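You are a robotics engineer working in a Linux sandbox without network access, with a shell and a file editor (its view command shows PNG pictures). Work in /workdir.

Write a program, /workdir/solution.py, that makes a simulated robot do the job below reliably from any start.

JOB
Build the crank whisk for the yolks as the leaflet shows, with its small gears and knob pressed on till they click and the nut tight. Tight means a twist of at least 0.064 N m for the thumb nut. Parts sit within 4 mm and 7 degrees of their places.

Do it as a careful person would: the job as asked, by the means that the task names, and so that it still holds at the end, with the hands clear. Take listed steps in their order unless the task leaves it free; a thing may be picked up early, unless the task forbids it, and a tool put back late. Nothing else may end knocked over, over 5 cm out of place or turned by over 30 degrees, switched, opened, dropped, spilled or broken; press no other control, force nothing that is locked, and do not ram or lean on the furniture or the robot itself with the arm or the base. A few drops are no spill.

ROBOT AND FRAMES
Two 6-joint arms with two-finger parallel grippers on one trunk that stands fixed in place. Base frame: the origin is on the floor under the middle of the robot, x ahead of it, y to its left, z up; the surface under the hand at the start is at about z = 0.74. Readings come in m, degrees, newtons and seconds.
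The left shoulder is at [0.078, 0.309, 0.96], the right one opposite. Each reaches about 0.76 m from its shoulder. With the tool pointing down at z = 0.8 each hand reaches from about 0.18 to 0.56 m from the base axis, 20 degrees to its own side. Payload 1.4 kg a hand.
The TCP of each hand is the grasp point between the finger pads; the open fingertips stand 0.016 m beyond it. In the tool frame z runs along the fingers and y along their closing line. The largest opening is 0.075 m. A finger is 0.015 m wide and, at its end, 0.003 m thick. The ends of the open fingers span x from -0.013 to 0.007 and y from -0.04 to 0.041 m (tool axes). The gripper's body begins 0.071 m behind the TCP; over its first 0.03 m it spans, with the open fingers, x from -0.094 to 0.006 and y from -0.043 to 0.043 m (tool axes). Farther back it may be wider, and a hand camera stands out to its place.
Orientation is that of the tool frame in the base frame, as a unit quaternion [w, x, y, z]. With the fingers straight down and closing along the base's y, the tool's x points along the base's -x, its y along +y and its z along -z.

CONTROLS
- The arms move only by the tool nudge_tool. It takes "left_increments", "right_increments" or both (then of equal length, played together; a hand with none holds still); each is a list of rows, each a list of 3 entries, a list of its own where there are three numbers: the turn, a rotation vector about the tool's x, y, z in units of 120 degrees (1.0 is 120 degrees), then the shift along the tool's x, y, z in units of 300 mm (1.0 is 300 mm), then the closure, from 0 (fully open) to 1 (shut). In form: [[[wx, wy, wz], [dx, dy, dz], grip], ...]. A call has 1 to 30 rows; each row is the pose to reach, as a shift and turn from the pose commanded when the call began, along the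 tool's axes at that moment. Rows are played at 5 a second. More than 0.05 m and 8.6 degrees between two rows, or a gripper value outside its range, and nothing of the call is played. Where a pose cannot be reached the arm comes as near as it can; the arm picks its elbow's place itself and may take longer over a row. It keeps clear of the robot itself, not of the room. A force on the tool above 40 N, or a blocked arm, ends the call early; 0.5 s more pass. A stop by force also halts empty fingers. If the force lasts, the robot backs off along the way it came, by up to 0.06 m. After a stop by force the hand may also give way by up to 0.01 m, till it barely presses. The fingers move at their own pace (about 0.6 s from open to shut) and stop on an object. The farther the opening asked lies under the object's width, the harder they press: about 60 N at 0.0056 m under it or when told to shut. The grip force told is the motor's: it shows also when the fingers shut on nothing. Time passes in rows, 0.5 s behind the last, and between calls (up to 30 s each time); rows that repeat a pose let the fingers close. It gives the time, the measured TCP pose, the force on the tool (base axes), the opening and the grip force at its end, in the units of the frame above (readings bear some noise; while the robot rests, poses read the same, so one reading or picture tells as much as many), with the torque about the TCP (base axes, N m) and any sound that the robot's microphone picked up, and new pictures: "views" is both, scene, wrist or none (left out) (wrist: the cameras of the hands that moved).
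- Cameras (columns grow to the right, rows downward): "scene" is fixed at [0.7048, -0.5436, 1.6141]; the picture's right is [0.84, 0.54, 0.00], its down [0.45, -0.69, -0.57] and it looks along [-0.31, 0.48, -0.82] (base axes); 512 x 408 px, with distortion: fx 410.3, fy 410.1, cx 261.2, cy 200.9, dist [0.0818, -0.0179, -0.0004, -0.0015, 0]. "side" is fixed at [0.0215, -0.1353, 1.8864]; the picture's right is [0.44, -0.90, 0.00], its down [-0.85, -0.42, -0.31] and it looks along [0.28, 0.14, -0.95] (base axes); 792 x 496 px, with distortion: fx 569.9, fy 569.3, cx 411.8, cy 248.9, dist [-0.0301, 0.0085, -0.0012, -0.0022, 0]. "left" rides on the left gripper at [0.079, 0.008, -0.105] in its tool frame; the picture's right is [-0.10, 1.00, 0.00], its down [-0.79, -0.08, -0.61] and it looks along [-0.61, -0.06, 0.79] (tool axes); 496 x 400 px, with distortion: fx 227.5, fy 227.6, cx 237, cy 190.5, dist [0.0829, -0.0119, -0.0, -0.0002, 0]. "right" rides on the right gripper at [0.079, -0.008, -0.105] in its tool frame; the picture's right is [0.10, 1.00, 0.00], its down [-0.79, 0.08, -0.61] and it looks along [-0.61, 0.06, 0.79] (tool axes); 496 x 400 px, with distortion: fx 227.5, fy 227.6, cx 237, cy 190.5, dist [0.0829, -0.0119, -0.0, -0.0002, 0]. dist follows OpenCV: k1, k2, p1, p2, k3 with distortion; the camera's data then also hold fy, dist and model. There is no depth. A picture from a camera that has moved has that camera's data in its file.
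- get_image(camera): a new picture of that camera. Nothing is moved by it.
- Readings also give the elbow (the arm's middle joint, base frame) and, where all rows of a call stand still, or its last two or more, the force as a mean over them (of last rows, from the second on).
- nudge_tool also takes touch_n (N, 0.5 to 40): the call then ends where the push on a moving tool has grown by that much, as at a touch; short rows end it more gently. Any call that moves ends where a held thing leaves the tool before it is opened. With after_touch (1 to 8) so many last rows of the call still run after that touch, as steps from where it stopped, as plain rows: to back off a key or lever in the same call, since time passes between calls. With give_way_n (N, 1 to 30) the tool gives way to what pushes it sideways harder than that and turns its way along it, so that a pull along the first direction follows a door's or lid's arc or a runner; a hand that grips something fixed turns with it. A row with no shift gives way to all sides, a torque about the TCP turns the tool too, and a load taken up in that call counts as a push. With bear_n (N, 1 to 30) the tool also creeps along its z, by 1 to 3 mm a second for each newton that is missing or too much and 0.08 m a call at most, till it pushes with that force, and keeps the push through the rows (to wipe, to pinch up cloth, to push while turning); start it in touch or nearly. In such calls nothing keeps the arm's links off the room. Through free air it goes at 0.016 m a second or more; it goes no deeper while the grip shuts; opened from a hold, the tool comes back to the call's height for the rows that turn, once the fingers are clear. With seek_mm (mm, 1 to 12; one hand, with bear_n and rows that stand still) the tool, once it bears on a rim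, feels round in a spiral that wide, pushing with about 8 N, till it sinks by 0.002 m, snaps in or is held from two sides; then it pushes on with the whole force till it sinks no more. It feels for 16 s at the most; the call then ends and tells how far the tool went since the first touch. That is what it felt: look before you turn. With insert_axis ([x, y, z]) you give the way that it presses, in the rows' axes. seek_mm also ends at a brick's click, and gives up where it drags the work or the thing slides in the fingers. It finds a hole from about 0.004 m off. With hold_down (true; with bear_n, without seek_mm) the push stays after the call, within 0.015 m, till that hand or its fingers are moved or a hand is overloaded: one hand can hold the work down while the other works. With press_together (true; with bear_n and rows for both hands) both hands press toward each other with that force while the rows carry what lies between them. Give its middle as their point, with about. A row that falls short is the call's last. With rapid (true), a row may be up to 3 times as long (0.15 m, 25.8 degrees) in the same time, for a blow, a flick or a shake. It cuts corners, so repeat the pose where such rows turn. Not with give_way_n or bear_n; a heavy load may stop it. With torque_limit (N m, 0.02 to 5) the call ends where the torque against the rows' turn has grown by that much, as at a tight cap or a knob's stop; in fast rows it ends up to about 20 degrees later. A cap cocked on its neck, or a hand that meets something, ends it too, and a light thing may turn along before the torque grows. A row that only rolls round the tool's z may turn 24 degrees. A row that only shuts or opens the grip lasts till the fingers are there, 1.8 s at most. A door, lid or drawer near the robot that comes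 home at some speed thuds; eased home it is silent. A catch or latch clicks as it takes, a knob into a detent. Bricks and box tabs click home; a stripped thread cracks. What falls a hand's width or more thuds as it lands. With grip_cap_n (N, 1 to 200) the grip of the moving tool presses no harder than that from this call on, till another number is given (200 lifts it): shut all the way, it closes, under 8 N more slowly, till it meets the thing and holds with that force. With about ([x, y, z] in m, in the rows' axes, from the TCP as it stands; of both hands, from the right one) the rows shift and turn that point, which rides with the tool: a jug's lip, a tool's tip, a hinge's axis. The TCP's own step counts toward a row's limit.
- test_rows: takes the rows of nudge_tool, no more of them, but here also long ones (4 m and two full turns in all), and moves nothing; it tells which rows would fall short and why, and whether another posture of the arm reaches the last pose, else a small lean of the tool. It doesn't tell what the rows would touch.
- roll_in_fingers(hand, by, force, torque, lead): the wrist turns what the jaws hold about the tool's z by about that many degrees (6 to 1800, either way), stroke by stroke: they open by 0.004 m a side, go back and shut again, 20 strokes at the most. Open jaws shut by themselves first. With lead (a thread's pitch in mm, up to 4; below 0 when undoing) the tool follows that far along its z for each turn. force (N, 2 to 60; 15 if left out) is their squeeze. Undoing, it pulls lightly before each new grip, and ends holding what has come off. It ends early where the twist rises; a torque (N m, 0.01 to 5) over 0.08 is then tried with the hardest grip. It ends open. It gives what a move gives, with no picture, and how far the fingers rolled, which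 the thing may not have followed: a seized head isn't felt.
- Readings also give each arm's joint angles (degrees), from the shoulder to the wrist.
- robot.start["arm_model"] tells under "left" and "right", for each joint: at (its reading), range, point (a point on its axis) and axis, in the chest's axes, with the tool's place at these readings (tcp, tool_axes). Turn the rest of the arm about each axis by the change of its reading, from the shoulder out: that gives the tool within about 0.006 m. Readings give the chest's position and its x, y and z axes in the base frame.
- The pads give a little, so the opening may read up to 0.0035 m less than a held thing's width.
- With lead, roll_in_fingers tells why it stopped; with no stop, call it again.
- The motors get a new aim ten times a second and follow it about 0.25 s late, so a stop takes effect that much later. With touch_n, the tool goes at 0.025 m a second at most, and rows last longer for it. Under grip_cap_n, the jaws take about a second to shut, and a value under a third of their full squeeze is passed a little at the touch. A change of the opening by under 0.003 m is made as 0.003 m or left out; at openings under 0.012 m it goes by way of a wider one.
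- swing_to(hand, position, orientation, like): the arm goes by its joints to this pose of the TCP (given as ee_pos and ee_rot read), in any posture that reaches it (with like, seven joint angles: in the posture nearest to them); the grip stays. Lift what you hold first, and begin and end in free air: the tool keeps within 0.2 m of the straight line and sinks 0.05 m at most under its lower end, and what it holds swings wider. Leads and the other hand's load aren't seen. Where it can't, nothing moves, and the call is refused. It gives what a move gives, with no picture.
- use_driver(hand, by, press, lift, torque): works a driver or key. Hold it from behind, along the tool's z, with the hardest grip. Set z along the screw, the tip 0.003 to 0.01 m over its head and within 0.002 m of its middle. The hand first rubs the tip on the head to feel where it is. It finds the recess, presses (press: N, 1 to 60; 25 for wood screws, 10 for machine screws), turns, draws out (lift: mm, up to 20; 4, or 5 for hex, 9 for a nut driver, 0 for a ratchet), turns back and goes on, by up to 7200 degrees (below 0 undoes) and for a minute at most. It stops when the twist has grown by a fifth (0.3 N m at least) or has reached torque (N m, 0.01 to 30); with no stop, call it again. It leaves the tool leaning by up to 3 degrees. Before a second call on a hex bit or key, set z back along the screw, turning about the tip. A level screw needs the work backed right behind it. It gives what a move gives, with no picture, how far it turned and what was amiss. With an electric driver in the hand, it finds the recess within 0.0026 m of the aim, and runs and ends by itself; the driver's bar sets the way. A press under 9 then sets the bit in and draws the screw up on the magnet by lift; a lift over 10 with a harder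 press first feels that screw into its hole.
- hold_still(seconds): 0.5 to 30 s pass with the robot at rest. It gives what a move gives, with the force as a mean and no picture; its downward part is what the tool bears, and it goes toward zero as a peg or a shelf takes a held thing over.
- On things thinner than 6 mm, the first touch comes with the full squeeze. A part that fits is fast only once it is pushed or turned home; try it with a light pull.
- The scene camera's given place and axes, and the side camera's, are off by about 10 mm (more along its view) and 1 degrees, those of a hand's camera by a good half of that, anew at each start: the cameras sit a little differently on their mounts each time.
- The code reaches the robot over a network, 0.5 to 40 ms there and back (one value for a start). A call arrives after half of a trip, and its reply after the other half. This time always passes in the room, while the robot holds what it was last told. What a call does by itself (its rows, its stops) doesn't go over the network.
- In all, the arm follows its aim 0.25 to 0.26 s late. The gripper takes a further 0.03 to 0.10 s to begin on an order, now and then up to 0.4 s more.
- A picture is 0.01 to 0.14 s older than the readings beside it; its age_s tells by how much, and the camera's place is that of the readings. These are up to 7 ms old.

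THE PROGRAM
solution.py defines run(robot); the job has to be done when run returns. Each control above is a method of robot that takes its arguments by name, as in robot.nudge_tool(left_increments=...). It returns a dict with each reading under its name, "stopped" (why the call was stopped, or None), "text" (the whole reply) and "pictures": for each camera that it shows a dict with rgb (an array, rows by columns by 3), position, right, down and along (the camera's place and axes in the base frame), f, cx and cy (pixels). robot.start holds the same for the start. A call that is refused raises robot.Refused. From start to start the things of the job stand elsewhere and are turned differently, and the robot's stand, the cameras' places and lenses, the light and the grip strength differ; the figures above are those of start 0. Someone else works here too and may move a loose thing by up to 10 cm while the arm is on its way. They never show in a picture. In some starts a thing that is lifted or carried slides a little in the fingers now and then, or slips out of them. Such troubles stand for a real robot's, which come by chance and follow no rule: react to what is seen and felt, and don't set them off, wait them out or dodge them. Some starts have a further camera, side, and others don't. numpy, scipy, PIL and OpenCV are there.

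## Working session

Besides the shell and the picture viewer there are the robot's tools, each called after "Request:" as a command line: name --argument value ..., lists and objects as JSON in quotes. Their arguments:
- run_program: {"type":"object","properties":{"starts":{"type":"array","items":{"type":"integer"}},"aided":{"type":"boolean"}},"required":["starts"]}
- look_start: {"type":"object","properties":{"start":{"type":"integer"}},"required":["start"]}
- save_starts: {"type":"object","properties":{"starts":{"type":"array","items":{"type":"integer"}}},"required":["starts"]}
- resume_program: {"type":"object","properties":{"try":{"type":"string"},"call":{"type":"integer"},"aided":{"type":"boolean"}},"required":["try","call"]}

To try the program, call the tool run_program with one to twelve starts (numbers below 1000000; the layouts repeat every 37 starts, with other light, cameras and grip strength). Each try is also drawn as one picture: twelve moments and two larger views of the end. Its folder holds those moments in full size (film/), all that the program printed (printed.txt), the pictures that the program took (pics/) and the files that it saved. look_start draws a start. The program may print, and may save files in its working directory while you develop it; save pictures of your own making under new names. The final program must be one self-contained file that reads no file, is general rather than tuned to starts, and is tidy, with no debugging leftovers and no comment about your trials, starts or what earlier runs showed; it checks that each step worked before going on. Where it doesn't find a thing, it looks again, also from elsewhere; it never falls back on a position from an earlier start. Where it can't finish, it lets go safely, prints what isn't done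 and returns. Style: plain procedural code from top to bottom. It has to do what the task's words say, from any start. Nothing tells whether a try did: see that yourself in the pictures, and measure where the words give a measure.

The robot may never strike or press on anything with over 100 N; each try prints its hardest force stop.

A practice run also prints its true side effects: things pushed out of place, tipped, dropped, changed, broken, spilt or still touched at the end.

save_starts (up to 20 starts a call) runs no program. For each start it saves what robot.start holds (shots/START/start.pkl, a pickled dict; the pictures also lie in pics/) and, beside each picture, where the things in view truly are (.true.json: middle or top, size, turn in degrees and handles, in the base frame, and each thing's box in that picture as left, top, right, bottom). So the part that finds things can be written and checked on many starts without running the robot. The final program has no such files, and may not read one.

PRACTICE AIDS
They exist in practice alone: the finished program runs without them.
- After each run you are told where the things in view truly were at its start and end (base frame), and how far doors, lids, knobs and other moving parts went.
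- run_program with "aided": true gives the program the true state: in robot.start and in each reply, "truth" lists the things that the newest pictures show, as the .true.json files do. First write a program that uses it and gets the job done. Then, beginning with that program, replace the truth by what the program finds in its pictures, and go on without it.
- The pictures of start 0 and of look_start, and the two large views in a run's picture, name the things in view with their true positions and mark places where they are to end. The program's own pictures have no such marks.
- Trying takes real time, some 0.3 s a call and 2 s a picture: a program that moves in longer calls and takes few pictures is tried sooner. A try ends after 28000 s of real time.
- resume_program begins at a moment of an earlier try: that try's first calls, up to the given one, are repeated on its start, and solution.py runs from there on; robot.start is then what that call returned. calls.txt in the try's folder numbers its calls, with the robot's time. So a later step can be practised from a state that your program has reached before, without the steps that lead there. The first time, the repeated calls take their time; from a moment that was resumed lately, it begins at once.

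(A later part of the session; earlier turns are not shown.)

```bash
cd /workdir && cat src/c_fit.py src/d_parts.py
```

```text
CELL = 0.0002
MARCH = np.r_[np.arange(0.0008, 0.012, 0.0008), np.arange(0.012, 0.11, 0.002)]


def filled(outline):
    """A polygon drawn into cells, a little smaller than it is, and the corner of these cells."""
    corner = outline.min(0) - 3 * CELL
    cells = np.zeros(np.ceil((outline.max(0) - corner) / CELL + 4).astype(int)[::-1], np.uint8)
    cv2.fillPoly(cells, [np.round((outline - corner) / CELL).astype(np.int32)], 1)
    return cv2.erode(cells, np.ones((3, 3))) > 0, corner


def revolved(profile, x=0.0, y=0.0, clear=False):
    """A turned shape from (radius, height) in mm, listed up the outside and down the inside."""
    profile = np.array(profile, float) / 1000
    return dict(kind="revolved", profile=profile, at=np.array([x, y, 0]) / 1000, clear=clear,
                cells=filled(np.where(profile == 0, (-2 * CELL, 0), profile)))


def prism(outline, low, high):
    outline = np.array(outline, float) / 1000
    return dict(kind="prism", outline=outline, low=low / 1000, high=high / 1000, clear=False, cells=filled(outline))


def wire(path, radius):
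    return dict(kind="wire", path=np.array(path, float) / 1000, radius=radius / 1000, clear=True)


def inside(solids, points):
    """Which points, given in a part's frame, lie in its opaque shapes."""
    found = np.zeros(points.shape[:-1], bool)
    for solid in solids:
        if solid["clear"]:
            continue
        cells, corner = solid["cells"]
        if solid["kind"] == "revolved":
            u, v = np.hypot(points[..., 0] - solid["at"][0], points[..., 1] - solid["at"][1]), points[..., 2]
            level = True
        else:
            u, v = points[..., 0], points[..., 1]
            level = (points[..., 2] > solid["low"] + CELL) & (points[..., 2] < solid["high"] - CELL)
        column = np.clip((u - corner[0]) / CELL + 0.5, 0, cells.shape[1] - 1).astype(int)
        row = np.clip((v - corner[1]) / CELL + 0.5, 0, cells.shape[0] - 1).astype(int)
        found |= cells[row, column] & level
    return found


def along_lines(starts, ends, spacing):
    """Points spread along line pieces, with their directions."""
    lengths = np.linalg.norm(ends - starts, axis=1)
    counts = np.maximum(np.round(lengths / spacing), 1).astype(int)
    piece = np.repeat(np.arange(len(counts)), counts)
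    share = (np.arange(len(piece)) - (np.cumsum(counts) - counts)[piece] + 0.5) / counts[piece]
    return starts[piece] + (ends - starts)[piece] * share[:, None], (ends - starts)[piece] / lengths[piece, None]


def solid_edges(solid, eye, spacing):
    """Creases and contours of a shape as seen from eye: a list of points with their directions."""
    if solid["kind"] == "prism":
        flat = solid["outline"]
        levels = [np.c_[flat, np.full(len(flat), z)] for z in (solid["low"], solid["high"])]
        return [along_lines(level, np.roll(level, -1, 0), 1.5 * spacing) for level in levels]
    if solid["kind"] == "wire":
        points, tangents = along_lines(solid["path"][:-1], solid["path"][1:], 3 * spacing)
        across = unit(np.cross(tangents, points - eye)) * solid["radius"]
        return [(points + across, tangents), (points - across, tangents)]
    profile, eye = solid["profile"], eye - solid["at"]
    steps = np.roll(profile, -1, 0) - profile
    normals = unit(steps[:, ::-1] * (1, -1))
    edges = []
    for k, (r, z) in enumerate(profile):
        if r > 0:
            count = int(np.clip(6.3 * r / spacing, 14, 30 + 900 * r))
            angle = np.arange(count) * 2 * np.pi / count
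            out = np.stack([np.cos(angle), np.sin(angle), 0 * angle], 1)
            faces = [n[0] * (out @ eye - r) + n[1] * (eye[2] - z) > 0 for n in (normals[k - 1], normals[k])]
            crease = normals[k - 1] @ normals[k] < 0.8
            out = out[(faces[0] != faces[1]) | (crease & (faces[0] | solid["clear"]))]
            edges.append((solid["at"] + r * out + z * UP, out[:, [1, 0, 2]] * (-1, 1, 0)))
        n = normals[k]
        if n[0] > 0.2 and r > 0:
            cosine = (n[0] * r + n[1] * (z - eye[2])) / (n[0] * np.hypot(eye[0], eye[1]) + 1e-9)
            if abs(cosine) < 0.97:
                angle = np.arctan2(eye[1], eye[0]) + np.arccos(cosine) * np.array([-1, 1])
                out = np.stack([np.cos(angle), np.sin(angle), 0 * angle], 1)
                starts = solid["at"] + r * out + z * UP
                edges.append(along_lines(starts, starts + steps[k, 0] * out + steps[k, 1] * UP, spacing))
    return edges


def part_edges(solids, pose, view, covers=(), spacing=0.0015):
    """The edge points of a part that nothing of itself or of covers hides, with their directions."""
    eye = view["camera"][:3, 3]
    own_eye = place(inverse(pose), eye)
    edges = [edge for solid in solids for edge in solid_edges(solid, own_eye, spacing)]
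    points, tangents = (np.concatenate(column) for column in zip(*edges))
    sight = points[:, None] + unit(own_eye - points)[:, None] * MARCH[:, None]
    hidden = inside(solids, sight).any(1)
    for other, other_pose in covers:
        hidden[~hidden] = inside(other, place(inverse(other_pose) @ pose, sight[~hidden])).any(1)
    return place(pose, points[~hidden]), tangents[~hidden] @ pose[:3, :3].T


def edge_pixels(view, points, tangents):
    """Pixels of edge points and the edges' normals there."""
    spots = project(view, points)
    along = project(view, points + 1e-4 * tangents) - spots
    return spots, unit(along[..., ::-1] * (-1, 1) + 1e-9)


def edge_field(view, blur=0.0):
    """For each pixel its edge's direction, doubled in angle; the length tends to 1 at a clear edge."""
    fields = view.setdefault("fields", {})
    if blur not in fields:
        if blur:
            fields[blur] = cv2.GaussianBlur(edge_field(view), (0, 0), blur)
        else:
            smooth = cv2.GaussianBlur(view["rgb"].astype(np.float32), (0, 0), 0.6)
            level = cv2.GaussianBlur(smooth.mean(-1), (0, 0), 2)[..., None] + 40
            gx, gy = (cv2.Sobel(smooth, -1, a, 1 - a, scale=0.125) / level for a in (1, 0))
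            field = np.stack([(gx * gx - gy * gy).mean(-1), (2 * gx * gy).mean(-1)], -1)
            size = (gx * gx + gy * gy).mean(-1, keepdims=True)
            fields[blur] = field / (size + 0.025 ** 2) * view["clear"][..., None]
    return fields[blur]


def agreement(view, spots, normals, blur=0.0):
    field = sample(edge_field(view, blur), spots)
    nx, ny = normals[..., 0], normals[..., 1]
    return field[..., 0] * (nx * nx - ny * ny) + field[..., 1] * 2 * nx * ny


def support(solids, pose, views, covers=()):
    """How well the pictures show a part's edges at a pose, from 0 to 1."""
    total, count = 0.0, 20.0
    for view in views:
        spots, normals = edge_pixels(view, *part_edges(solids, pose, view, covers))
        total += agreement(view, spots, normals).sum()
        count += sample(view["clear"], spots).sum()
    return total / count


def edge_misses(view, spots, normals, reach):
    """How far along their normals the edges in a picture lie from spots, and how sure that is."""
    offsets = np.arange(-reach - 2, reach + 2.01, 0.25)
    lines = spots[:, None] + normals[:, None] * offsets[:, None]
    along = normals[:, None, ::-1] * (-1, 1)
    colours = sum(sample(view["rgb"], lines + k * along).astype(np.float32) for k in (-1, 0, 1)) / 3
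    rise = 4 * gaussian_filter1d(colours, 2.4, 1, order=1)[:, 7:-7]
    strength = np.sqrt((rise ** 2).mean(-1)) / (colours.mean((1, 2))[:, None] + 40)
    before, middle, after, offsets = strength[:, :-2], strength[:, 1:-1], strength[:, 2:], offsets[8:-8]
    merit = (middle >= before) * (middle > after) * middle / (middle + 0.05) * np.exp(-(offsets / reach) ** 2)
    pick = np.arange(len(spots)), merit.argmax(1)
    bend = np.minimum(before[pick] - 2 * middle[pick] + after[pick], -1e-6)
    miss = offsets[pick[1]] + np.clip(0.125 * (before[pick] - after[pick]) / bend, -0.125, 0.125)
    sure = (merit[pick] > 0) * middle[pick] ** 2 / (middle[pick] ** 2 + 0.03 ** 2)
    return miss, sure * (sample(view["clear"], spots + normals * miss[:, None]) > 0.99)


def fit_pose(solids, pose, views, spread, covers=(), reaches=(4, 3, 2, 1.5, 1.5), expected=None):
    """Draw a part's edges onto those in the pictures.

    spread tells how far (mm and degrees, along and about the axes of the views' frame) it may be from expected.
    """
    expected = pose if expected is None else expected
    prior = np.diag((np.array(spread) * np.r_[[1e-3] * 3, [np.pi / 180] * 3]) ** -2.0)
    for reach in reaches:
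        normal, slope = prior.copy(), prior @ twist_between(pose, expected)
        for view in views:
            points, tangents = part_edges(solids, pose, view, covers)
            spots, normals = edge_pixels(view, points, tangents)
            if len(spots) < 5:
                continue
            miss, sure = edge_misses(view, spots, normals, reach)
            shift = ((project(view, points[:, None] + 1e-5 * np.eye(3)) - spots[:, None]) * normals[:, None]).sum(-1)
            J = np.c_[shift / 1e-5, np.cross(points - pose[:3, 3], shift / 1e-5), normals]
            weight = 2 * sure / (1 + (2.5 * miss / reach) ** 2)
            H, g = J.T @ (J * weight[:, None]), J.T @ (miss * weight)
            shake = H[:6, 6:] @ np.linalg.inv(H[6:, 6:] + np.eye(2) / 0.4 ** 2)
            normal += H[:6, :6] - shake @ H[6:, :6]
            slope += g[:6] - shake @ g[6:]
        pose = nudged(pose, np.linalg.solve(normal, slope))
    return pose


def twist_scores(solids, pose, views, covers=(), spacing=0.003):
    """A function that tells for many small twists of a pose how well the pictures show the part there."""
    seen = []
    for view in views:
        points, tangents = part_edges(solids, pose, view, covers, spacing)
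        spots, normals = edge_pixels(view, points, tangents)
        shift = (project(view, points[:, None] + 1e-3 * np.eye(3)) - spots[:, None]) / 1e-3
        moves = np.concatenate([shift, np.cross((points - pose[:3, 3])[..., None], shift, axis=1)], 1)
        seen.append((view, spots[:, None], normals[:, None], moves))

    def scores(twists, blur):
        total, count = 0.0, 10.0
        for view, spots, normals, moves in seen:
            spots = spots + twists @ moves
            total = total + agreement(view, spots, normals, blur).sum(0)
            count = count + 0.7 * sample(view["clear"], spots).sum(0) + 0.3 * len(spots)
        return total / count

    return scores


def search_pose(solids, poses, views, shifts, blur, covers=()):
    """Try each pose with each shift; returns the best shift of each pose as (score, pose), best first."""
    ranked = []
    for pose in poses:
        scores = twist_scores(solids, pose, views, covers)(np.c_[shifts, 0 * shifts], blur)
        ranked.append((scores.max(), shifted(pose, shifts[scores.argmax()])))
    return sorted(ranked, key=lambda entry: -entry[0])


def hunt_pose(solids, pose, views, spread, covers=(), pivot=None):
    """Narrow a cloud of poses down to the one that the pictures show best."""
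    random = np.random.default_rng(0)
    lever = np.zeros(3) if pivot is None else pose[:3, 3] - pivot
    scale = np.array(spread) * np.r_[[1e-3] * 3, [np.pi / 180] * 3]
    scores = twist_scores(solids, pose, views, covers, 0.002)
    cloud = random.normal(size=(900, 6))
    for blur, keep, step in ((2.0, 60, 0.4), (1.0, 40, 0.25), (1.0, 30, 0.15), (0.0, 20, 0.1), (0.0, 10, 0.05),
                             (0.0, 1, 0)):
        twists = cloud * scale
        twists[:, :3] += np.cross(twists[:, 3:], lever)
        best = np.argsort(0.002 * (cloud ** 2).sum(1) - scores(twists, blur))[:keep]
        cloud = np.r_[cloud[best], cloud[random.choice(best, 300)] + step * random.normal(size=(300, 6))]
    return nudged(pose, twists[best[0]])


def shift_grid(reach, step, heights=(0.0,)):
    axis = np.arange(-round(reach / step), round(reach / step) + 1) * step
    return np.array([(x, y, z) for x in axis for y in axis for z in heights if np.hypot(x, y) <= reach + step / 2])


def toothed(count, root, tip, root_width, tip_width):
    corners = ((root, -root_width), (tip, -tip_width), (tip, tip_width), (root, root_width))
    return [yaw_turn(360 * k / count)[:2, :2] @ corner for k in range(count) for corner in corners]


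def block(x0, x1, y0, y1, low, high):
    return prism([(x0, y0), (x1, y0), (x1, y1), (x0, y1)], low, high)


def surface(solids, spacing=0.0025):
    """Points spread over shapes, to keep clear of."""
    points = []
    for solid in solids:
        if solid["kind"] == "wire":
            points.append(along_lines(solid["path"][:-1], solid["path"][1:], spacing)[0])
        elif solid["kind"] == "prism":
            flat = solid["outline"]
            grid = np.stack(np.meshgrid(*[np.arange(a, b, spacing) for a, b in zip(flat.min(0), flat.max(0))]), -1)
            grid = grid.reshape(-1, 2)
            grid = grid[inside([solid], np.c_[grid, np.full(len(grid), (solid["low"] + solid["high"]) / 2)])]
            rim = along_lines(flat, np.roll(flat, -1, 0), spacing)[0]
            levels = np.linspace(solid["low"], solid["high"], 2 + int((solid["high"] - solid["low"]) / spacing))
            points += [np.c_[grid, np.full(len(grid), z)] for z in levels[[0, -1]]]
            points += [np.c_[rim, np.full(len(rim), z)] for z in levels]
        else:
            profile = solid["profile"]
            for r, z in np.r_[profile, along_lines(profile, np.roll(profile, -1, 0), spacing)[0]]:
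                angle = np.arange(0, 1, 1 / np.ceil(1 + 6.3 * r / spacing)) * 2 * np.pi
                points.append(solid["at"] + np.c_[r * np.cos(angle), r * np.sin(angle), z + 0 * angle])
    return np.concatenate(points)


# Sizes are in mm, from the middle of each part's foot.
SOCKETS = [(21, -16), (-21, -16)]
POST = (0, 25)
CAGE = [(3, 19.7), (14.7, 22.4), (19.1, 32.1), (18.2, 46), (10.7, 56), (3, 65.3)]
SHAPES = {
    "bowl": [revolved([(0, 0), (61.5, 0), (62.3, 5.5), (0, 5.5)]),
             revolved([(58, 6), (69.6, 88), (67, 88), (55.3, 6)], clear=True)]
    + [revolved([(0, 5), (8.7, 5), (8.7, 25), (5.85, 25), (2.8, 22), (2.8, 7), (0, 7)], *at) for at in SOCKETS],
    "beater": [revolved([(0, 0), (1.1, 0), (2.66, 2.1), (2.66, 97.6), (0, 97.6)])]
    + [wire([yaw_turn(30 + 60 * k) @ (r, 0, z) for r, z in CAGE], 0.9) for k in range(6)],
    "lid": [revolved([(0, 0), (65.5, 0), (65.5, 8.9), (73.4, 8.9), (74.55, 20.8), (68.5, 20.8), (68.5, 15), (0, 15)]),
            revolved([(0, 14), (4.8, 14), (4.8, 69), (2.8, 69.5), (2.5, 79), (0, 79)], *POST),
            block(-126.5, -73, -10.7, 10.7, 12, 24.5)]
    + [revolved([(0, 14.9), (3.4, 14.9), (3.4, 15.05), (0, 15.05)], *at) for at in SOCKETS],
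    "small gear": [prism(toothed(12, 10.14, 13.41, 1.83, 0.96), 0, 10),
                   revolved([(0, 9.99), (7.5, 9.99), (7.5, 15), (6.4, 16), (0, 16)])],
    "drive gear": [prism(toothed(33, 32.1, 35.15, 2.0, 0.8), 0, 8.8),
                   revolved([(5.1, 8.79), (10.25, 8.79), (10.25, 36.5), (8, 36.5), (8, 52), (5.1, 52)])],
    "cover": [revolved([(0, 0), (67.5, 0), (67.5, 19.4), (0, 19.4)], clear=True),
              revolved([(11.6, 22), (17, 22), (17, 35), (11.6, 35)], *POST)],
    "crank": [revolved([(8.4, 0), (15, 0), (15, 15.8), (8.4, 15.8)]),
              prism([(12, -7.45)] + [(57.8 + 7.45 * np.sin(a), -7.45 * np.cos(a)) for a in np.linspace(0, np.pi, 7)]
                    + [(12, 7.45)], 0, 3.3),
              revolved([(0, 1), (3.83, 1), (3.83, 17.3), (1.9, 20), (0, 20)], 58.1, 0)],
    "nut": [revolved([(3.05, 0), (13.55, 0), (13.55, 3), (12.3, 3.5), (12.3, 14.9), (3.05, 14.9)])],
    "knob": [revolved([(6.1, 0), (9.4, 0), (9.55, 15.3), (12.3, 22), (12.36, 31.7), (11, 34.4), (6.7, 38.1), (0, 38.1),
                       (0, 16), (4.3, 16), (4.3, 2)])],
    "green board": [block(-135, 135, -155, 155, 0, 10)],
    "wooden board": [block(-125, 125, -145, 145, 0, 10)]
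    + [revolved([(3, 9), (11, 9), (11, 26), (3, 26)], x, -102) for x in (-50, 50)],
    "leaflet": [block(-210, 210, 0, 285, -3, 0)],
}
HULLS = dict(SHAPES, **{
    "beater": [SHAPES["beater"][0], revolved([(r + 0.5, z) for r, z in CAGE])],
    "small gear": [revolved([(0, 0), (11.5, 0), (11.5, 10), (7.5, 10), (7.5, 16), (0, 16)])],
    "drive gear": [revolved([(0, 0), (33.5, 0), (33.5, 9), (0, 9)]), SHAPES["drive gear"][1]],
})
SKINS = {kind: surface(solids, 0.006 if kind == "leaflet" else 0.0025) for kind, solids in HULLS.items()}
BOARDS = ("green board", "wooden board")

# count: how many there are; shade: redness, blueness and lightness against the table (None for steel);
# spot, size: the middle of its patch in a picture, and its blur; yaw_step: how finely its turn is searched;
# repeat: after how many degrees it looks the same; rests: the tilts at which it lies still, the usual one first;
# support: the share of its edges that pictures of it show at the least.
KINDS = {
    "bowl": dict(count=1, shade=(-0.57, -0.02, -0.28), spot=(0, 0, 5), size=40, yaw_step=6, repeat=360,
                 rests=[0], support=0.42),
    "lid": dict(count=1, shade=(-0.66, -0.01, -0.1), spot=(0, 0, 15), size=45, yaw_step=4, repeat=360,
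                rests=[0], support=0.55),
    "drive gear": dict(count=1, shade=(0.85, -0.23, -0.48), spot=(0, 0, 12), size=18, yaw_step=3.6, repeat=360 / 33,
                       rests=[0, 120], support=0.3),
    "small gear": dict(count=2, shade=(0.26, -1.02, -0.6), spot=(0, 0, 8), size=6, yaw_step=10, repeat=30,
                       rests=[0, 117, 180], support=0.24),
    "nut": dict(count=1, shade=(0, 0, -0.97), spot=(0, 0, 7), size=6, yaw_step=360, repeat=360,
                rests=[0, 92, 180], support=0.58),
    "knob": dict(count=1, shade=(0.25, -0.37, -0.15), spot=(0, 0, 21), size=6, yaw_step=360, repeat=360,
                 rests=[82, 0, 180], support=0.45),
    "cover": dict(count=1, shade=(0.04, -0.12, 0.15), spot=(0, 25, 34), size=2, yaw_step=5, repeat=360,
                  rests=[0], support=0.42),
    "beater": dict(count=2, shade=None, spot=(0, 0, 44), size=8, yaw_step=20, repeat=60,
                   rests=[105], support=0.4),
    "crank": dict(count=1, shade=None, spot=(12, 0, 8), size=8, yaw_step=8, repeat=360,
                  rests=[0], support=0.48),
}
```

```bash
cd /workdir && cat src/e_space.py src/g_look.py
```

```text
def finger_balls():
    """Balls that fill a finger: x, outward from the pad, z and radius."""
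    z, back, thick = FINGER_SECTIONS[::-1].T
    balls, at = [], 0.0144
    while at > -0.06:
        r = np.interp(at, z, thick) / 2
        first = np.interp(at, z, back) + min(r, 0.001)
        balls += [(x, r, at, r) for x in np.linspace(first, 0.0065 - r, 2 + int((0.0065 - r - first) / max(1.5 * r, 0.003)))]
        at -= max(1.3 * r, 0.003)
    return np.array(balls + [(-0.088, y, -0.062, 0.008) for y in (0.006, 0.018)])


FINGER_BALLS = finger_balls()
HAND_BALLS = np.array([(x, y, -78, 16) for x in (-78, -55, -32, -9) for y in (-44, -22, 0, 22, 44)]
                      + [(-44, 0, z, 35) for z in (-105, -135, -166)]
                      + [(x, 0, -122, 10) for x in (0, 15, 30, 45, 60)]
                      + [(86 + 0.79 * a, y, 0.61 * a - 114, 14) for a in (-11, 0, 11) for y in (-17, 0, 17)]) / 1000
# Balls along the links: the joint that carries each, its place in the upright arm, and its radius.
ARM_BALLS = [(1, (0.08, 0, z), 0.05) for z in (1.03, 1.1, 1.17, 1.224)] \
    + [(2, (x, 0, 1.284), 0.045) for x in (0.12, 0.17, 0.22, 0.27, 0.325)] + [(3, (0.325, 0, 1.24), 0.045)]
BULK_BALLS = np.array([(-6, 0, -5, 30), (-25, 0, -40, 52), (-44, 0, -75, 68), (-44, 0, -125, 42), (-44, 0, -166, 42),
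                       (30, 0, -122, 28), (86, 0, -114, 36)]) / 1000
JOINT_REACH = np.array([0.4, 0.4, 0.35, 0.25, 0.2, 0.13])
PARK = np.radians([40, -20, 15, -17, 0, 40])


def mirrored(hand, q):
    side = SIDE[hand]
    return q * (side, 1, 1, 1, side, side)


def hand_balls(gap):
    fingers = [FINGER_BALLS * (1, side, 1, 1) + (0, side * gap / 2, 0, 0) for side in (-1, 1)]
    return np.concatenate(fingers + [HAND_BALLS])


def arm_balls(hand, q):
    """Centres of the links' balls for a stack of postures, and their radii."""
    links = link_frames(hand, q)
    centres = [links[j][..., :3, :3] @ at + links[j][..., :3, 3] for j, at, _ in ARM_BALLS]
    return np.stack(centres, -2), np.array([r for _, _, r in ARM_BALLS])


def bulk_balls(hand, q):
    """A few large balls round a whole arm."""
    centres, radii = arm_balls(hand, q)
    M = forward(hand, q)
    ends = BULK_BALLS[:, :3] @ np.swapaxes(M[..., :3, :3], -1, -2) + M[..., None, :3, 3]
    return np.concatenate([centres, ends], -2), np.r_[radii, BULK_BALLS[:, 3]]


def obstacles(*but):
    """A search tree of the surfaces of all known things but these and the held ones."""
    but = [id(thing) for thing in but + tuple(arm["held"] for arm in ARMS.values())]
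    things = [thing for thing in WORLD["things"] if id(thing) not in but]
    key = b"".join(thing["pose"].tobytes() for thing in things)
    trees = WORLD.setdefault("trees", {})
    if key not in trees:
        if len(trees) > 5:
            trees.clear()
        points = [place(thing["pose"], SKINS[thing["kind"]]) for thing in things]
        trees[key] = cKDTree(np.concatenate(points + [np.zeros((1, 3))]), balanced_tree=False, compact_nodes=False)
    return trees[key]


def ball_room(centres, radii, tree, most):
    """The least gap, up to most, between each set of balls and the table, the wall and the things."""
    radii = 1.15 * radii
    gaps = np.minimum(centres[..., 2] - WORLD["floor"], WORLD["table"][2] - 0.015 - centres[..., 1]) - radii
    least = np.minimum(gaps.min(-1), most)
    for low, high in ((0.015, 0.06), (0.005, 0.015), (-1, 0.005)):
        sets, group = np.flatnonzero(least > -0.001), (radii > low) & (radii <= high)
        if group.any() and len(sets):
            gaps = tree.query(centres[sets][:, group], distance_upper_bound=radii[group].max() + most)[0] - radii[group]
            least[sets] = np.minimum(least[sets], gaps.min(-1))
    return least


def hand_room(poses, balls, tree, most=0.012):
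    return ball_room(balls[:, :3] @ np.swapaxes(poses[:, :3, :3], 1, 2) + poses[:, None, :3, 3], balls[:, 3], tree, most)


def body_room(hand, q):
    """The gap between a hand and the robot's own stand and upper arm, beyond what the robot keeps free itself."""
    M, balls = forward(hand, q), np.r_[HAND_BALLS, [(-0.006, y, -0.003, 0.019) for y in (-0.025, 0.025)]]
    centres = balls[:, :3] @ np.swapaxes(M[..., :3, :3], -1, -2) + M[..., None, :3, 3]
    stand = np.linalg.norm(np.maximum(np.abs(centres - (0, 0, 0.6)) - (0.165, 0.42, 0.25), 0), axis=-1) - 0.005
    upper = np.linalg.norm(centres[..., None, :] - arm_balls(hand, q)[0][..., None, :4, :], axis=-1).min(-1) - 0.07
    base = np.linalg.norm(centres - shoulder(hand) + 0.02 * UP, axis=-1) - 0.08
    return (np.min([stand, upper, base], 0) - balls[:, 3]).min(-1)


def arms_apart(hand, q, other=None):
    """The gap between an arm in each of some postures and the other arm."""
    a, ra = bulk_balls(hand, q)
    b, rb = bulk_balls(OTHER[hand], ARMS[OTHER[hand]]["q"] if other is None else other)
    return (np.linalg.norm(a[..., None, :] - b, axis=-1) - ra[:, None] - rb).min((-1, -2))


def posture_room(hand, q, most=0.03, other=True):
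    """The free room round an arm and what it holds, in each of some postures."""
    arm, tree = ARMS[hand], obstacles()
    balls = hand_balls(arm["gap"])
    if arm["held"] is not None:
        skin = SKINS[arm["held"]["kind"]]
        skin = place(arm["hold"], skin[::max(1, len(skin) // 250)])
        balls = np.r_[balls, np.c_[skin, np.zeros(len(skin))]]
    room = np.minimum(hand_room(true_tool(hand, q), balls, tree, most), ball_room(*arm_balls(hand, q), tree, most))
    room = np.where(body_room(hand, q) > 0, room, -1)
    return np.minimum(room, arms_apart(hand, q)) if other else room


def joint_margin(q):
    """Degrees left to the nearest joint limit."""
    return np.degrees(np.minimum(q - JOINT_LOW, JOINT_HIGH - q).min(-1))


def rough_joints(hand, poses):
    """A quick guess at joints_for, for many poses."""
    e = ARMS[hand]["errors"]
    R = turn(e[3:6])
    return backward(hand, inverse(frame(R, shoulder(hand) - R @ shoulder(hand) + e[:3])) @ poses) - e[6:12]


def route(hand, goal):
    """Postures that lead an arm to goal with room to spare, or None."""
    start = ARMS[hand]["q"]
    ends = np.array([start, goal])
    slack, tips = posture_room(hand, ends), forward(hand, ends)[:, :3, 3]
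    random = WORLD["random"]
    raised = [q + np.radians([0, -lift, back, lift - back, 0, 0]) for q in (start, goal, (start + goal) / 2)
              for lift, back in ((6, 0), (14, 0), (14, 10), (28, 10), (40, 25))]
    scattered = start + (goal - start) * random.random((40, 1)) + np.radians([0, -20, 0, 10, 0, 0] + random.normal(size=(40, 6)) * 18)
    nodes = np.clip(np.r_[raised, scattered, [mirrored(hand, PARK)]], JOINT_LOW + 0.05, JOINT_HIGH - 0.05)
    nodes = np.r_[ends, nodes[posture_room(hand, nodes) > 0.015]]
    lengths = np.linalg.norm((nodes[:, None] - nodes[None]) * JOINT_REACH, axis=-1) + 0.03
    checked = set()
    for _ in range(400):
        total, before = dijkstra(lengths, indices=0, return_predecessors=True)
        if np.isinf(total[1]):
            return None
        path = [1]
        while path[-1]:
            path.append(before[path[-1]])
        for a, b in set(zip(path, path[1:])) - checked:
            q = np.linspace(nodes[a], nodes[b], 3 + int(lengths[a, b] / 0.015))
            away = np.linalg.norm(forward(hand, q)[:, None, :3, 3] - tips, axis=-1)
            if (posture_room(hand, q) < np.minimum(0.028, (np.minimum(slack * 0.6, slack) - 0.001 + 0.2 * away).min(1))).any():
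                lengths[a, b] = lengths[b, a] = np.inf
                break
            checked.add((a, b))
        else:
            return nodes[path[-2::-1]]
    return None


def travel(hand, goal, make_way=True, **options):
    """Bring an arm to a posture round all obstacles; the other arm makes way if it must. False if there is no way."""
    other = OTHER[hand]
    way = route(hand, goal) if arms_apart(hand, goal) > 0.01 else None
    if way is None and make_way and np.abs(ARMS[other]["q"] - mirrored(other, PARK)).max() > 0.1:
        if travel(other, mirrored(other, PARK), False):
            way = route(hand, goal)
    if way is None:
        return False
    reply = swing(hand, way, **options)
    if reply["stopped"]:
        raise Trouble(f"the {hand} arm was stopped on its way: {reply['stopped']}")
    return np.abs(ARMS[hand]["q"] - goal).max() < 0.06


# Postures of the left arm, high over the table, that tell the errors of its joints apart.
SURVEY = np.radians([[49, 12, 14, -31, -39, 71], [40, 28, -13, -20, -27, 62], [32, 25, -16, -26, -1, 50],
                     [30, 23, 10, -18, 27, -53], [19, 48, -28, -23, 34, -72], [23, 38, -34, -18, 6, -79],
                     [-9, -30, 39, -30, -11, -89], [-48, 39, -22, -31, 35, -60], [-35, 44, -38, -14, -1, -66],
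                     [-30, 38, -16, -19, 31, -76], [-25, 41, -20, -16, 30, -65], [-6, 32, -27, -26, 0, 11],
                     [-17, 17, 10, -21, -31, 74], [-48, 14, 6, -18, 7, 89]])


def view_postures(hand, points, near, far):
    """Random postures in which a hand's camera sees one of the points past its fingers, and the camera's poses."""
    random, count = WORLD["random"], len(points)
    wrist = np.radians(random.uniform((-15, -85, -65, -105), (15, 35, 65, 105), (count, 4)))
    wrist[:, 0] += np.radians(heading((points - shoulder(hand)).T))
    R = Rotation.from_euler("ZYX", wrist[:, :3]).as_matrix() @ turn(wrist[:, 3:] * UP) @ DOWN
    sight = unit(random.uniform((-0.65, -0.4, 1), (-0.17, 0.4, 1), (count, 3))) * random.uniform(near, far, (count, 1))
    q = rough_joints(hand, frame(R, points - np.einsum("nij,nj->ni", R, sight + camera_mount(hand)[:3, 3])))
    q = q[joint_margin(q) > 5]
    return q, true_tool(hand, q) @ camera_mount(hand, ARMS[hand]["errors"])


def in_picture(hand, cameras, points, gap):
    """For each pose of a hand's camera, which points lie in its picture clear of the fingers."""
    view = ARMS[hand]["view"]
    own = (points - cameras[:, None, :3, 3]) @ cameras[:, :3, :3]
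    return sample(clear_area(dict(view, gap=gap), 8), project(dict(lens=view["lens"], camera=np.eye(4)), own))


def placed_balls(hand, q):
    """Centres and radii of the balls that fill an arm in a posture."""
    balls = hand_balls(ARMS[hand]["gap"])
    centres, radii = arm_balls(hand, q)
    return np.r_[place(true_tool(hand, q), balls[:, :3]), centres], np.r_[balls[:, 3], radii]


def look_past(hand, farthest=1.0):
    """A picture in which what the other arm hides, up to some distance, is left out."""
    view = look(hand)
    centres, radii = placed_balls(OTHER[hand], ARMS[OTHER[hand]]["q"])
    depths = (centres - view["camera"][:3, 3]) @ view["camera"][:3, 2]
    near = (depths > 0.03) & (np.linalg.norm(centres - view["camera"][:3, 3], axis=1) < farthest)
    sizes = 1.5 + 1.2 * view["lens"]["f"] * radii[near] / depths[near]
    for spot, size in zip(np.round(8 * project(view, centres[near])), np.round(8 * sizes)):
        cv2.circle(view["clear"], (int(spot[0]), int(spot[1])), int(size), 0, -1, shift=3)
    return view


def open_sight(eyes, points, centres, radii):
    """The share of some points that balls do not hide, for each of some eyes."""
    sight = points - eyes[:, None]
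    lengths = np.linalg.norm(sight, axis=-1, keepdims=True)
    along = (sight / lengths) @ np.swapaxes(centres - eyes[:, None], 1, 2)
    aside = ((centres - eyes[:, None]) ** 2).sum(-1)[:, None] - along ** 2
    return 1 - ((aside < (1.2 * radii) ** 2) & (along > 0) & (along < lengths)).any(-1).mean(-1)


def peer(hands, points, distance, slope, unlike=None, subject=None, beside=()):
    """Bring the best placed free camera to see some points, and return its hand.

    slope is the wanted angle of the view under the level; unlike is a camera whose view this one
    should cross; beside are postures of the other arm to keep clear of.
    """
    middle, options = (points.min(0) + points.max(0)) / 2, []
    others = obstacles(subject).data
    others = others[(np.linalg.norm(others - middle, axis=1) < distance) & (others[:, 2] > points[:, 2].min() + 0.01)]
    others = others[::max(1, len(others) // 300)]
    for hand in hands:
        q, cameras = view_postures(hand, np.tile(middle, (2500, 1)), distance, 1.7 * distance)
        sight = middle - cameras[:, :3, 3]
        length = np.linalg.norm(sight, axis=1)
        merit = distance / length / (1 + ((np.degrees(np.arcsin(-sight[:, 2] / length)) - slope) / 25) ** 2)
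        merit *= in_picture(hand, cameras, points, ARMS[hand]["gap"]).mean(1) ** 3
        merit /= 1 + 0.4 * np.linalg.norm((q - ARMS[hand]["q"]) * JOINT_REACH, axis=1)
        if unlike is not None:
            merit *= 0.15 + np.cross(unit(sight * (1, 1, 0)), unit((middle - unlike[:3, 3]) * (1, 1, 0)))[:, 2] ** 2
        for other in beside:
            merit *= arms_apart(hand, q, other) > 0.015
        best = np.argsort(-merit)[:min(250, np.count_nonzero(merit))]
        best = best[posture_room(hand, q[best], other=False) > 0.015][:60]
        centres, radii = placed_balls(OTHER[hand], beside[0]) if len(beside) else (np.zeros((0, 3)), np.zeros(0))
        shown = open_sight(cameras[best, :3, 3], points, np.r_[centres, others], np.r_[radii, np.full(len(others), 0.002)])
        options += [(-merit[k] * (0.05 + share) ** 1.5, hand, k, q[k]) for k, share in zip(best, shown)]
    for _, hand, _, q in sorted(options)[:6]:
        if travel(hand, q, make_way=not len(beside), rest=2):
            return hand
    raise Trouble("no camera can get a view")


def skin_points(kind, pose, count=40):
    return place(pose, SKINS[kind][np.linspace(0, len(SKINS[kind]) - 1, count).astype(int)])


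def free_hands():
    return [hand for hand in SIDE if ARMS[hand]["held"] is None]


def close_views(thing, slope=50):
    """Two close pictures of a thing from different sides."""
    points, views = skin_points(thing["kind"], thing["pose"]), []
    distance = 0.15 + 0.45 * np.ptp(SKINS[thing["kind"]], axis=0).max()
    beside = [arm["q"] for arm in ARMS.values() if arm["held"] is not None]
    for _ in range(2):
        hand = peer(free_hands(), points, distance, slope, views[0]["camera"] if views else None, thing, beside)
        views.append(look_past(hand))
    return views


def table_cells(step):
    """Places on the table within reach and in front of the leaflet."""
    cells = shift_grid(1.2, step, [TABLE])
    reach = np.min([np.linalg.norm((cells - shoulder(hand))[:, :2], axis=1) for hand in SIDE], 0)
    keep = on_table(cells, 0.005) & (reach < 0.73)
    for thing in WORLD["things"]:
        if thing["kind"] == "leaflet":
            own = place(inverse(thing["pose"]), cells)
            keep &= (own[:, 2] > 0) | (np.abs(own[:, 0]) > 0.21)
    return cells[keep]


def sweep(cells):
    """Pictures from above all parts that show each of some places twice."""
    WORLD["floor"] = TABLE + 0.09
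    options, qualities, chosen, views = [], [], {hand: [] for hand in SIDE}, []
    for hand in free_hands():
        q, cameras = view_postures(hand, cells[WORLD["random"].integers(len(cells), size=3000)], 0.21, 0.3)
        low = np.flatnonzero(true_tool(hand, q)[:, 2, 3] > TABLE + 0.12)[:500]
        low = low[posture_room(hand, q[low], other=False) > 0.02]
        sight = cells - cameras[low, None, :3, 3]
        length = np.linalg.norm(sight, axis=-1)
        clear = in_picture(hand, cameras[low], cells + 0.01 * UP, 0.075)
        qualities += list(clear * np.minimum(0.28 / length, 1) ** 4 * (sight[..., 2] < -0.5 * length))
        options += [(hand, posture) for posture in q[low]]
    need = np.full(len(cells), 2.0)
    for _ in range(20 if options else 0):
        gains = (np.minimum(qualities, need) * need).sum(1)
        if gains.max() < min(8, 0.15 * len(cells)):
            break
        hand, q = options[gains.argmax()]
        chosen[hand].append(q)
        need = np.maximum(need - qualities[gains.argmax()], 0)
        qualities[gains.argmax()] *= 0
    try:
        for hand, postures in chosen.items():
            while postures:
                nearest = np.linalg.norm((postures - ARMS[hand]["q"]) * JOINT_REACH, axis=1).argmin()
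                if travel(hand, postures.pop(nearest), grip=0.0, rest=2):
                    views.append(look_past(hand))
    finally:
        WORLD["floor"] = TABLE
    return views


def survey():
    """Calibrate both arms on the table's grain, then find the table, the furniture and the parts."""
    views = []
    for hand in ("right", "left"):
        swing(OTHER[hand], mirrored(OTHER[hand], PARK))
        for k, q in enumerate(SURVEY):
            swing(hand, mirrored(hand, q), grip=float(k % 2), rest=2)
            views.append(look(hand))
    swing("left", PARK, grip=0.0)
    calibrate(views)
    for hand in SIDE:
        fit_mount(hand, views)
    if calibrate(views) > 1.5:
        raise Trouble("the cameras could not be calibrated")
    for view in views:
        mount = camera_mount(view["hand"], ARMS[view["hand"]]["errors"])
        ARMS[view["hand"]]["view"] = dict(lens=view["lens"], rgb=view["rgb"], tool=np.eye(4), camera=mount)
    find_room(views)
    cells = table_cells(0.03)
    views += sweep(cells)
    misfit = calibrate(views)
    find_room(views)
    keep_survey(views, misfit)  #dev
    find_parts(views, cells.min(0)[:2] - 0.03, cells.max(0)[:2] + 0.03)
```

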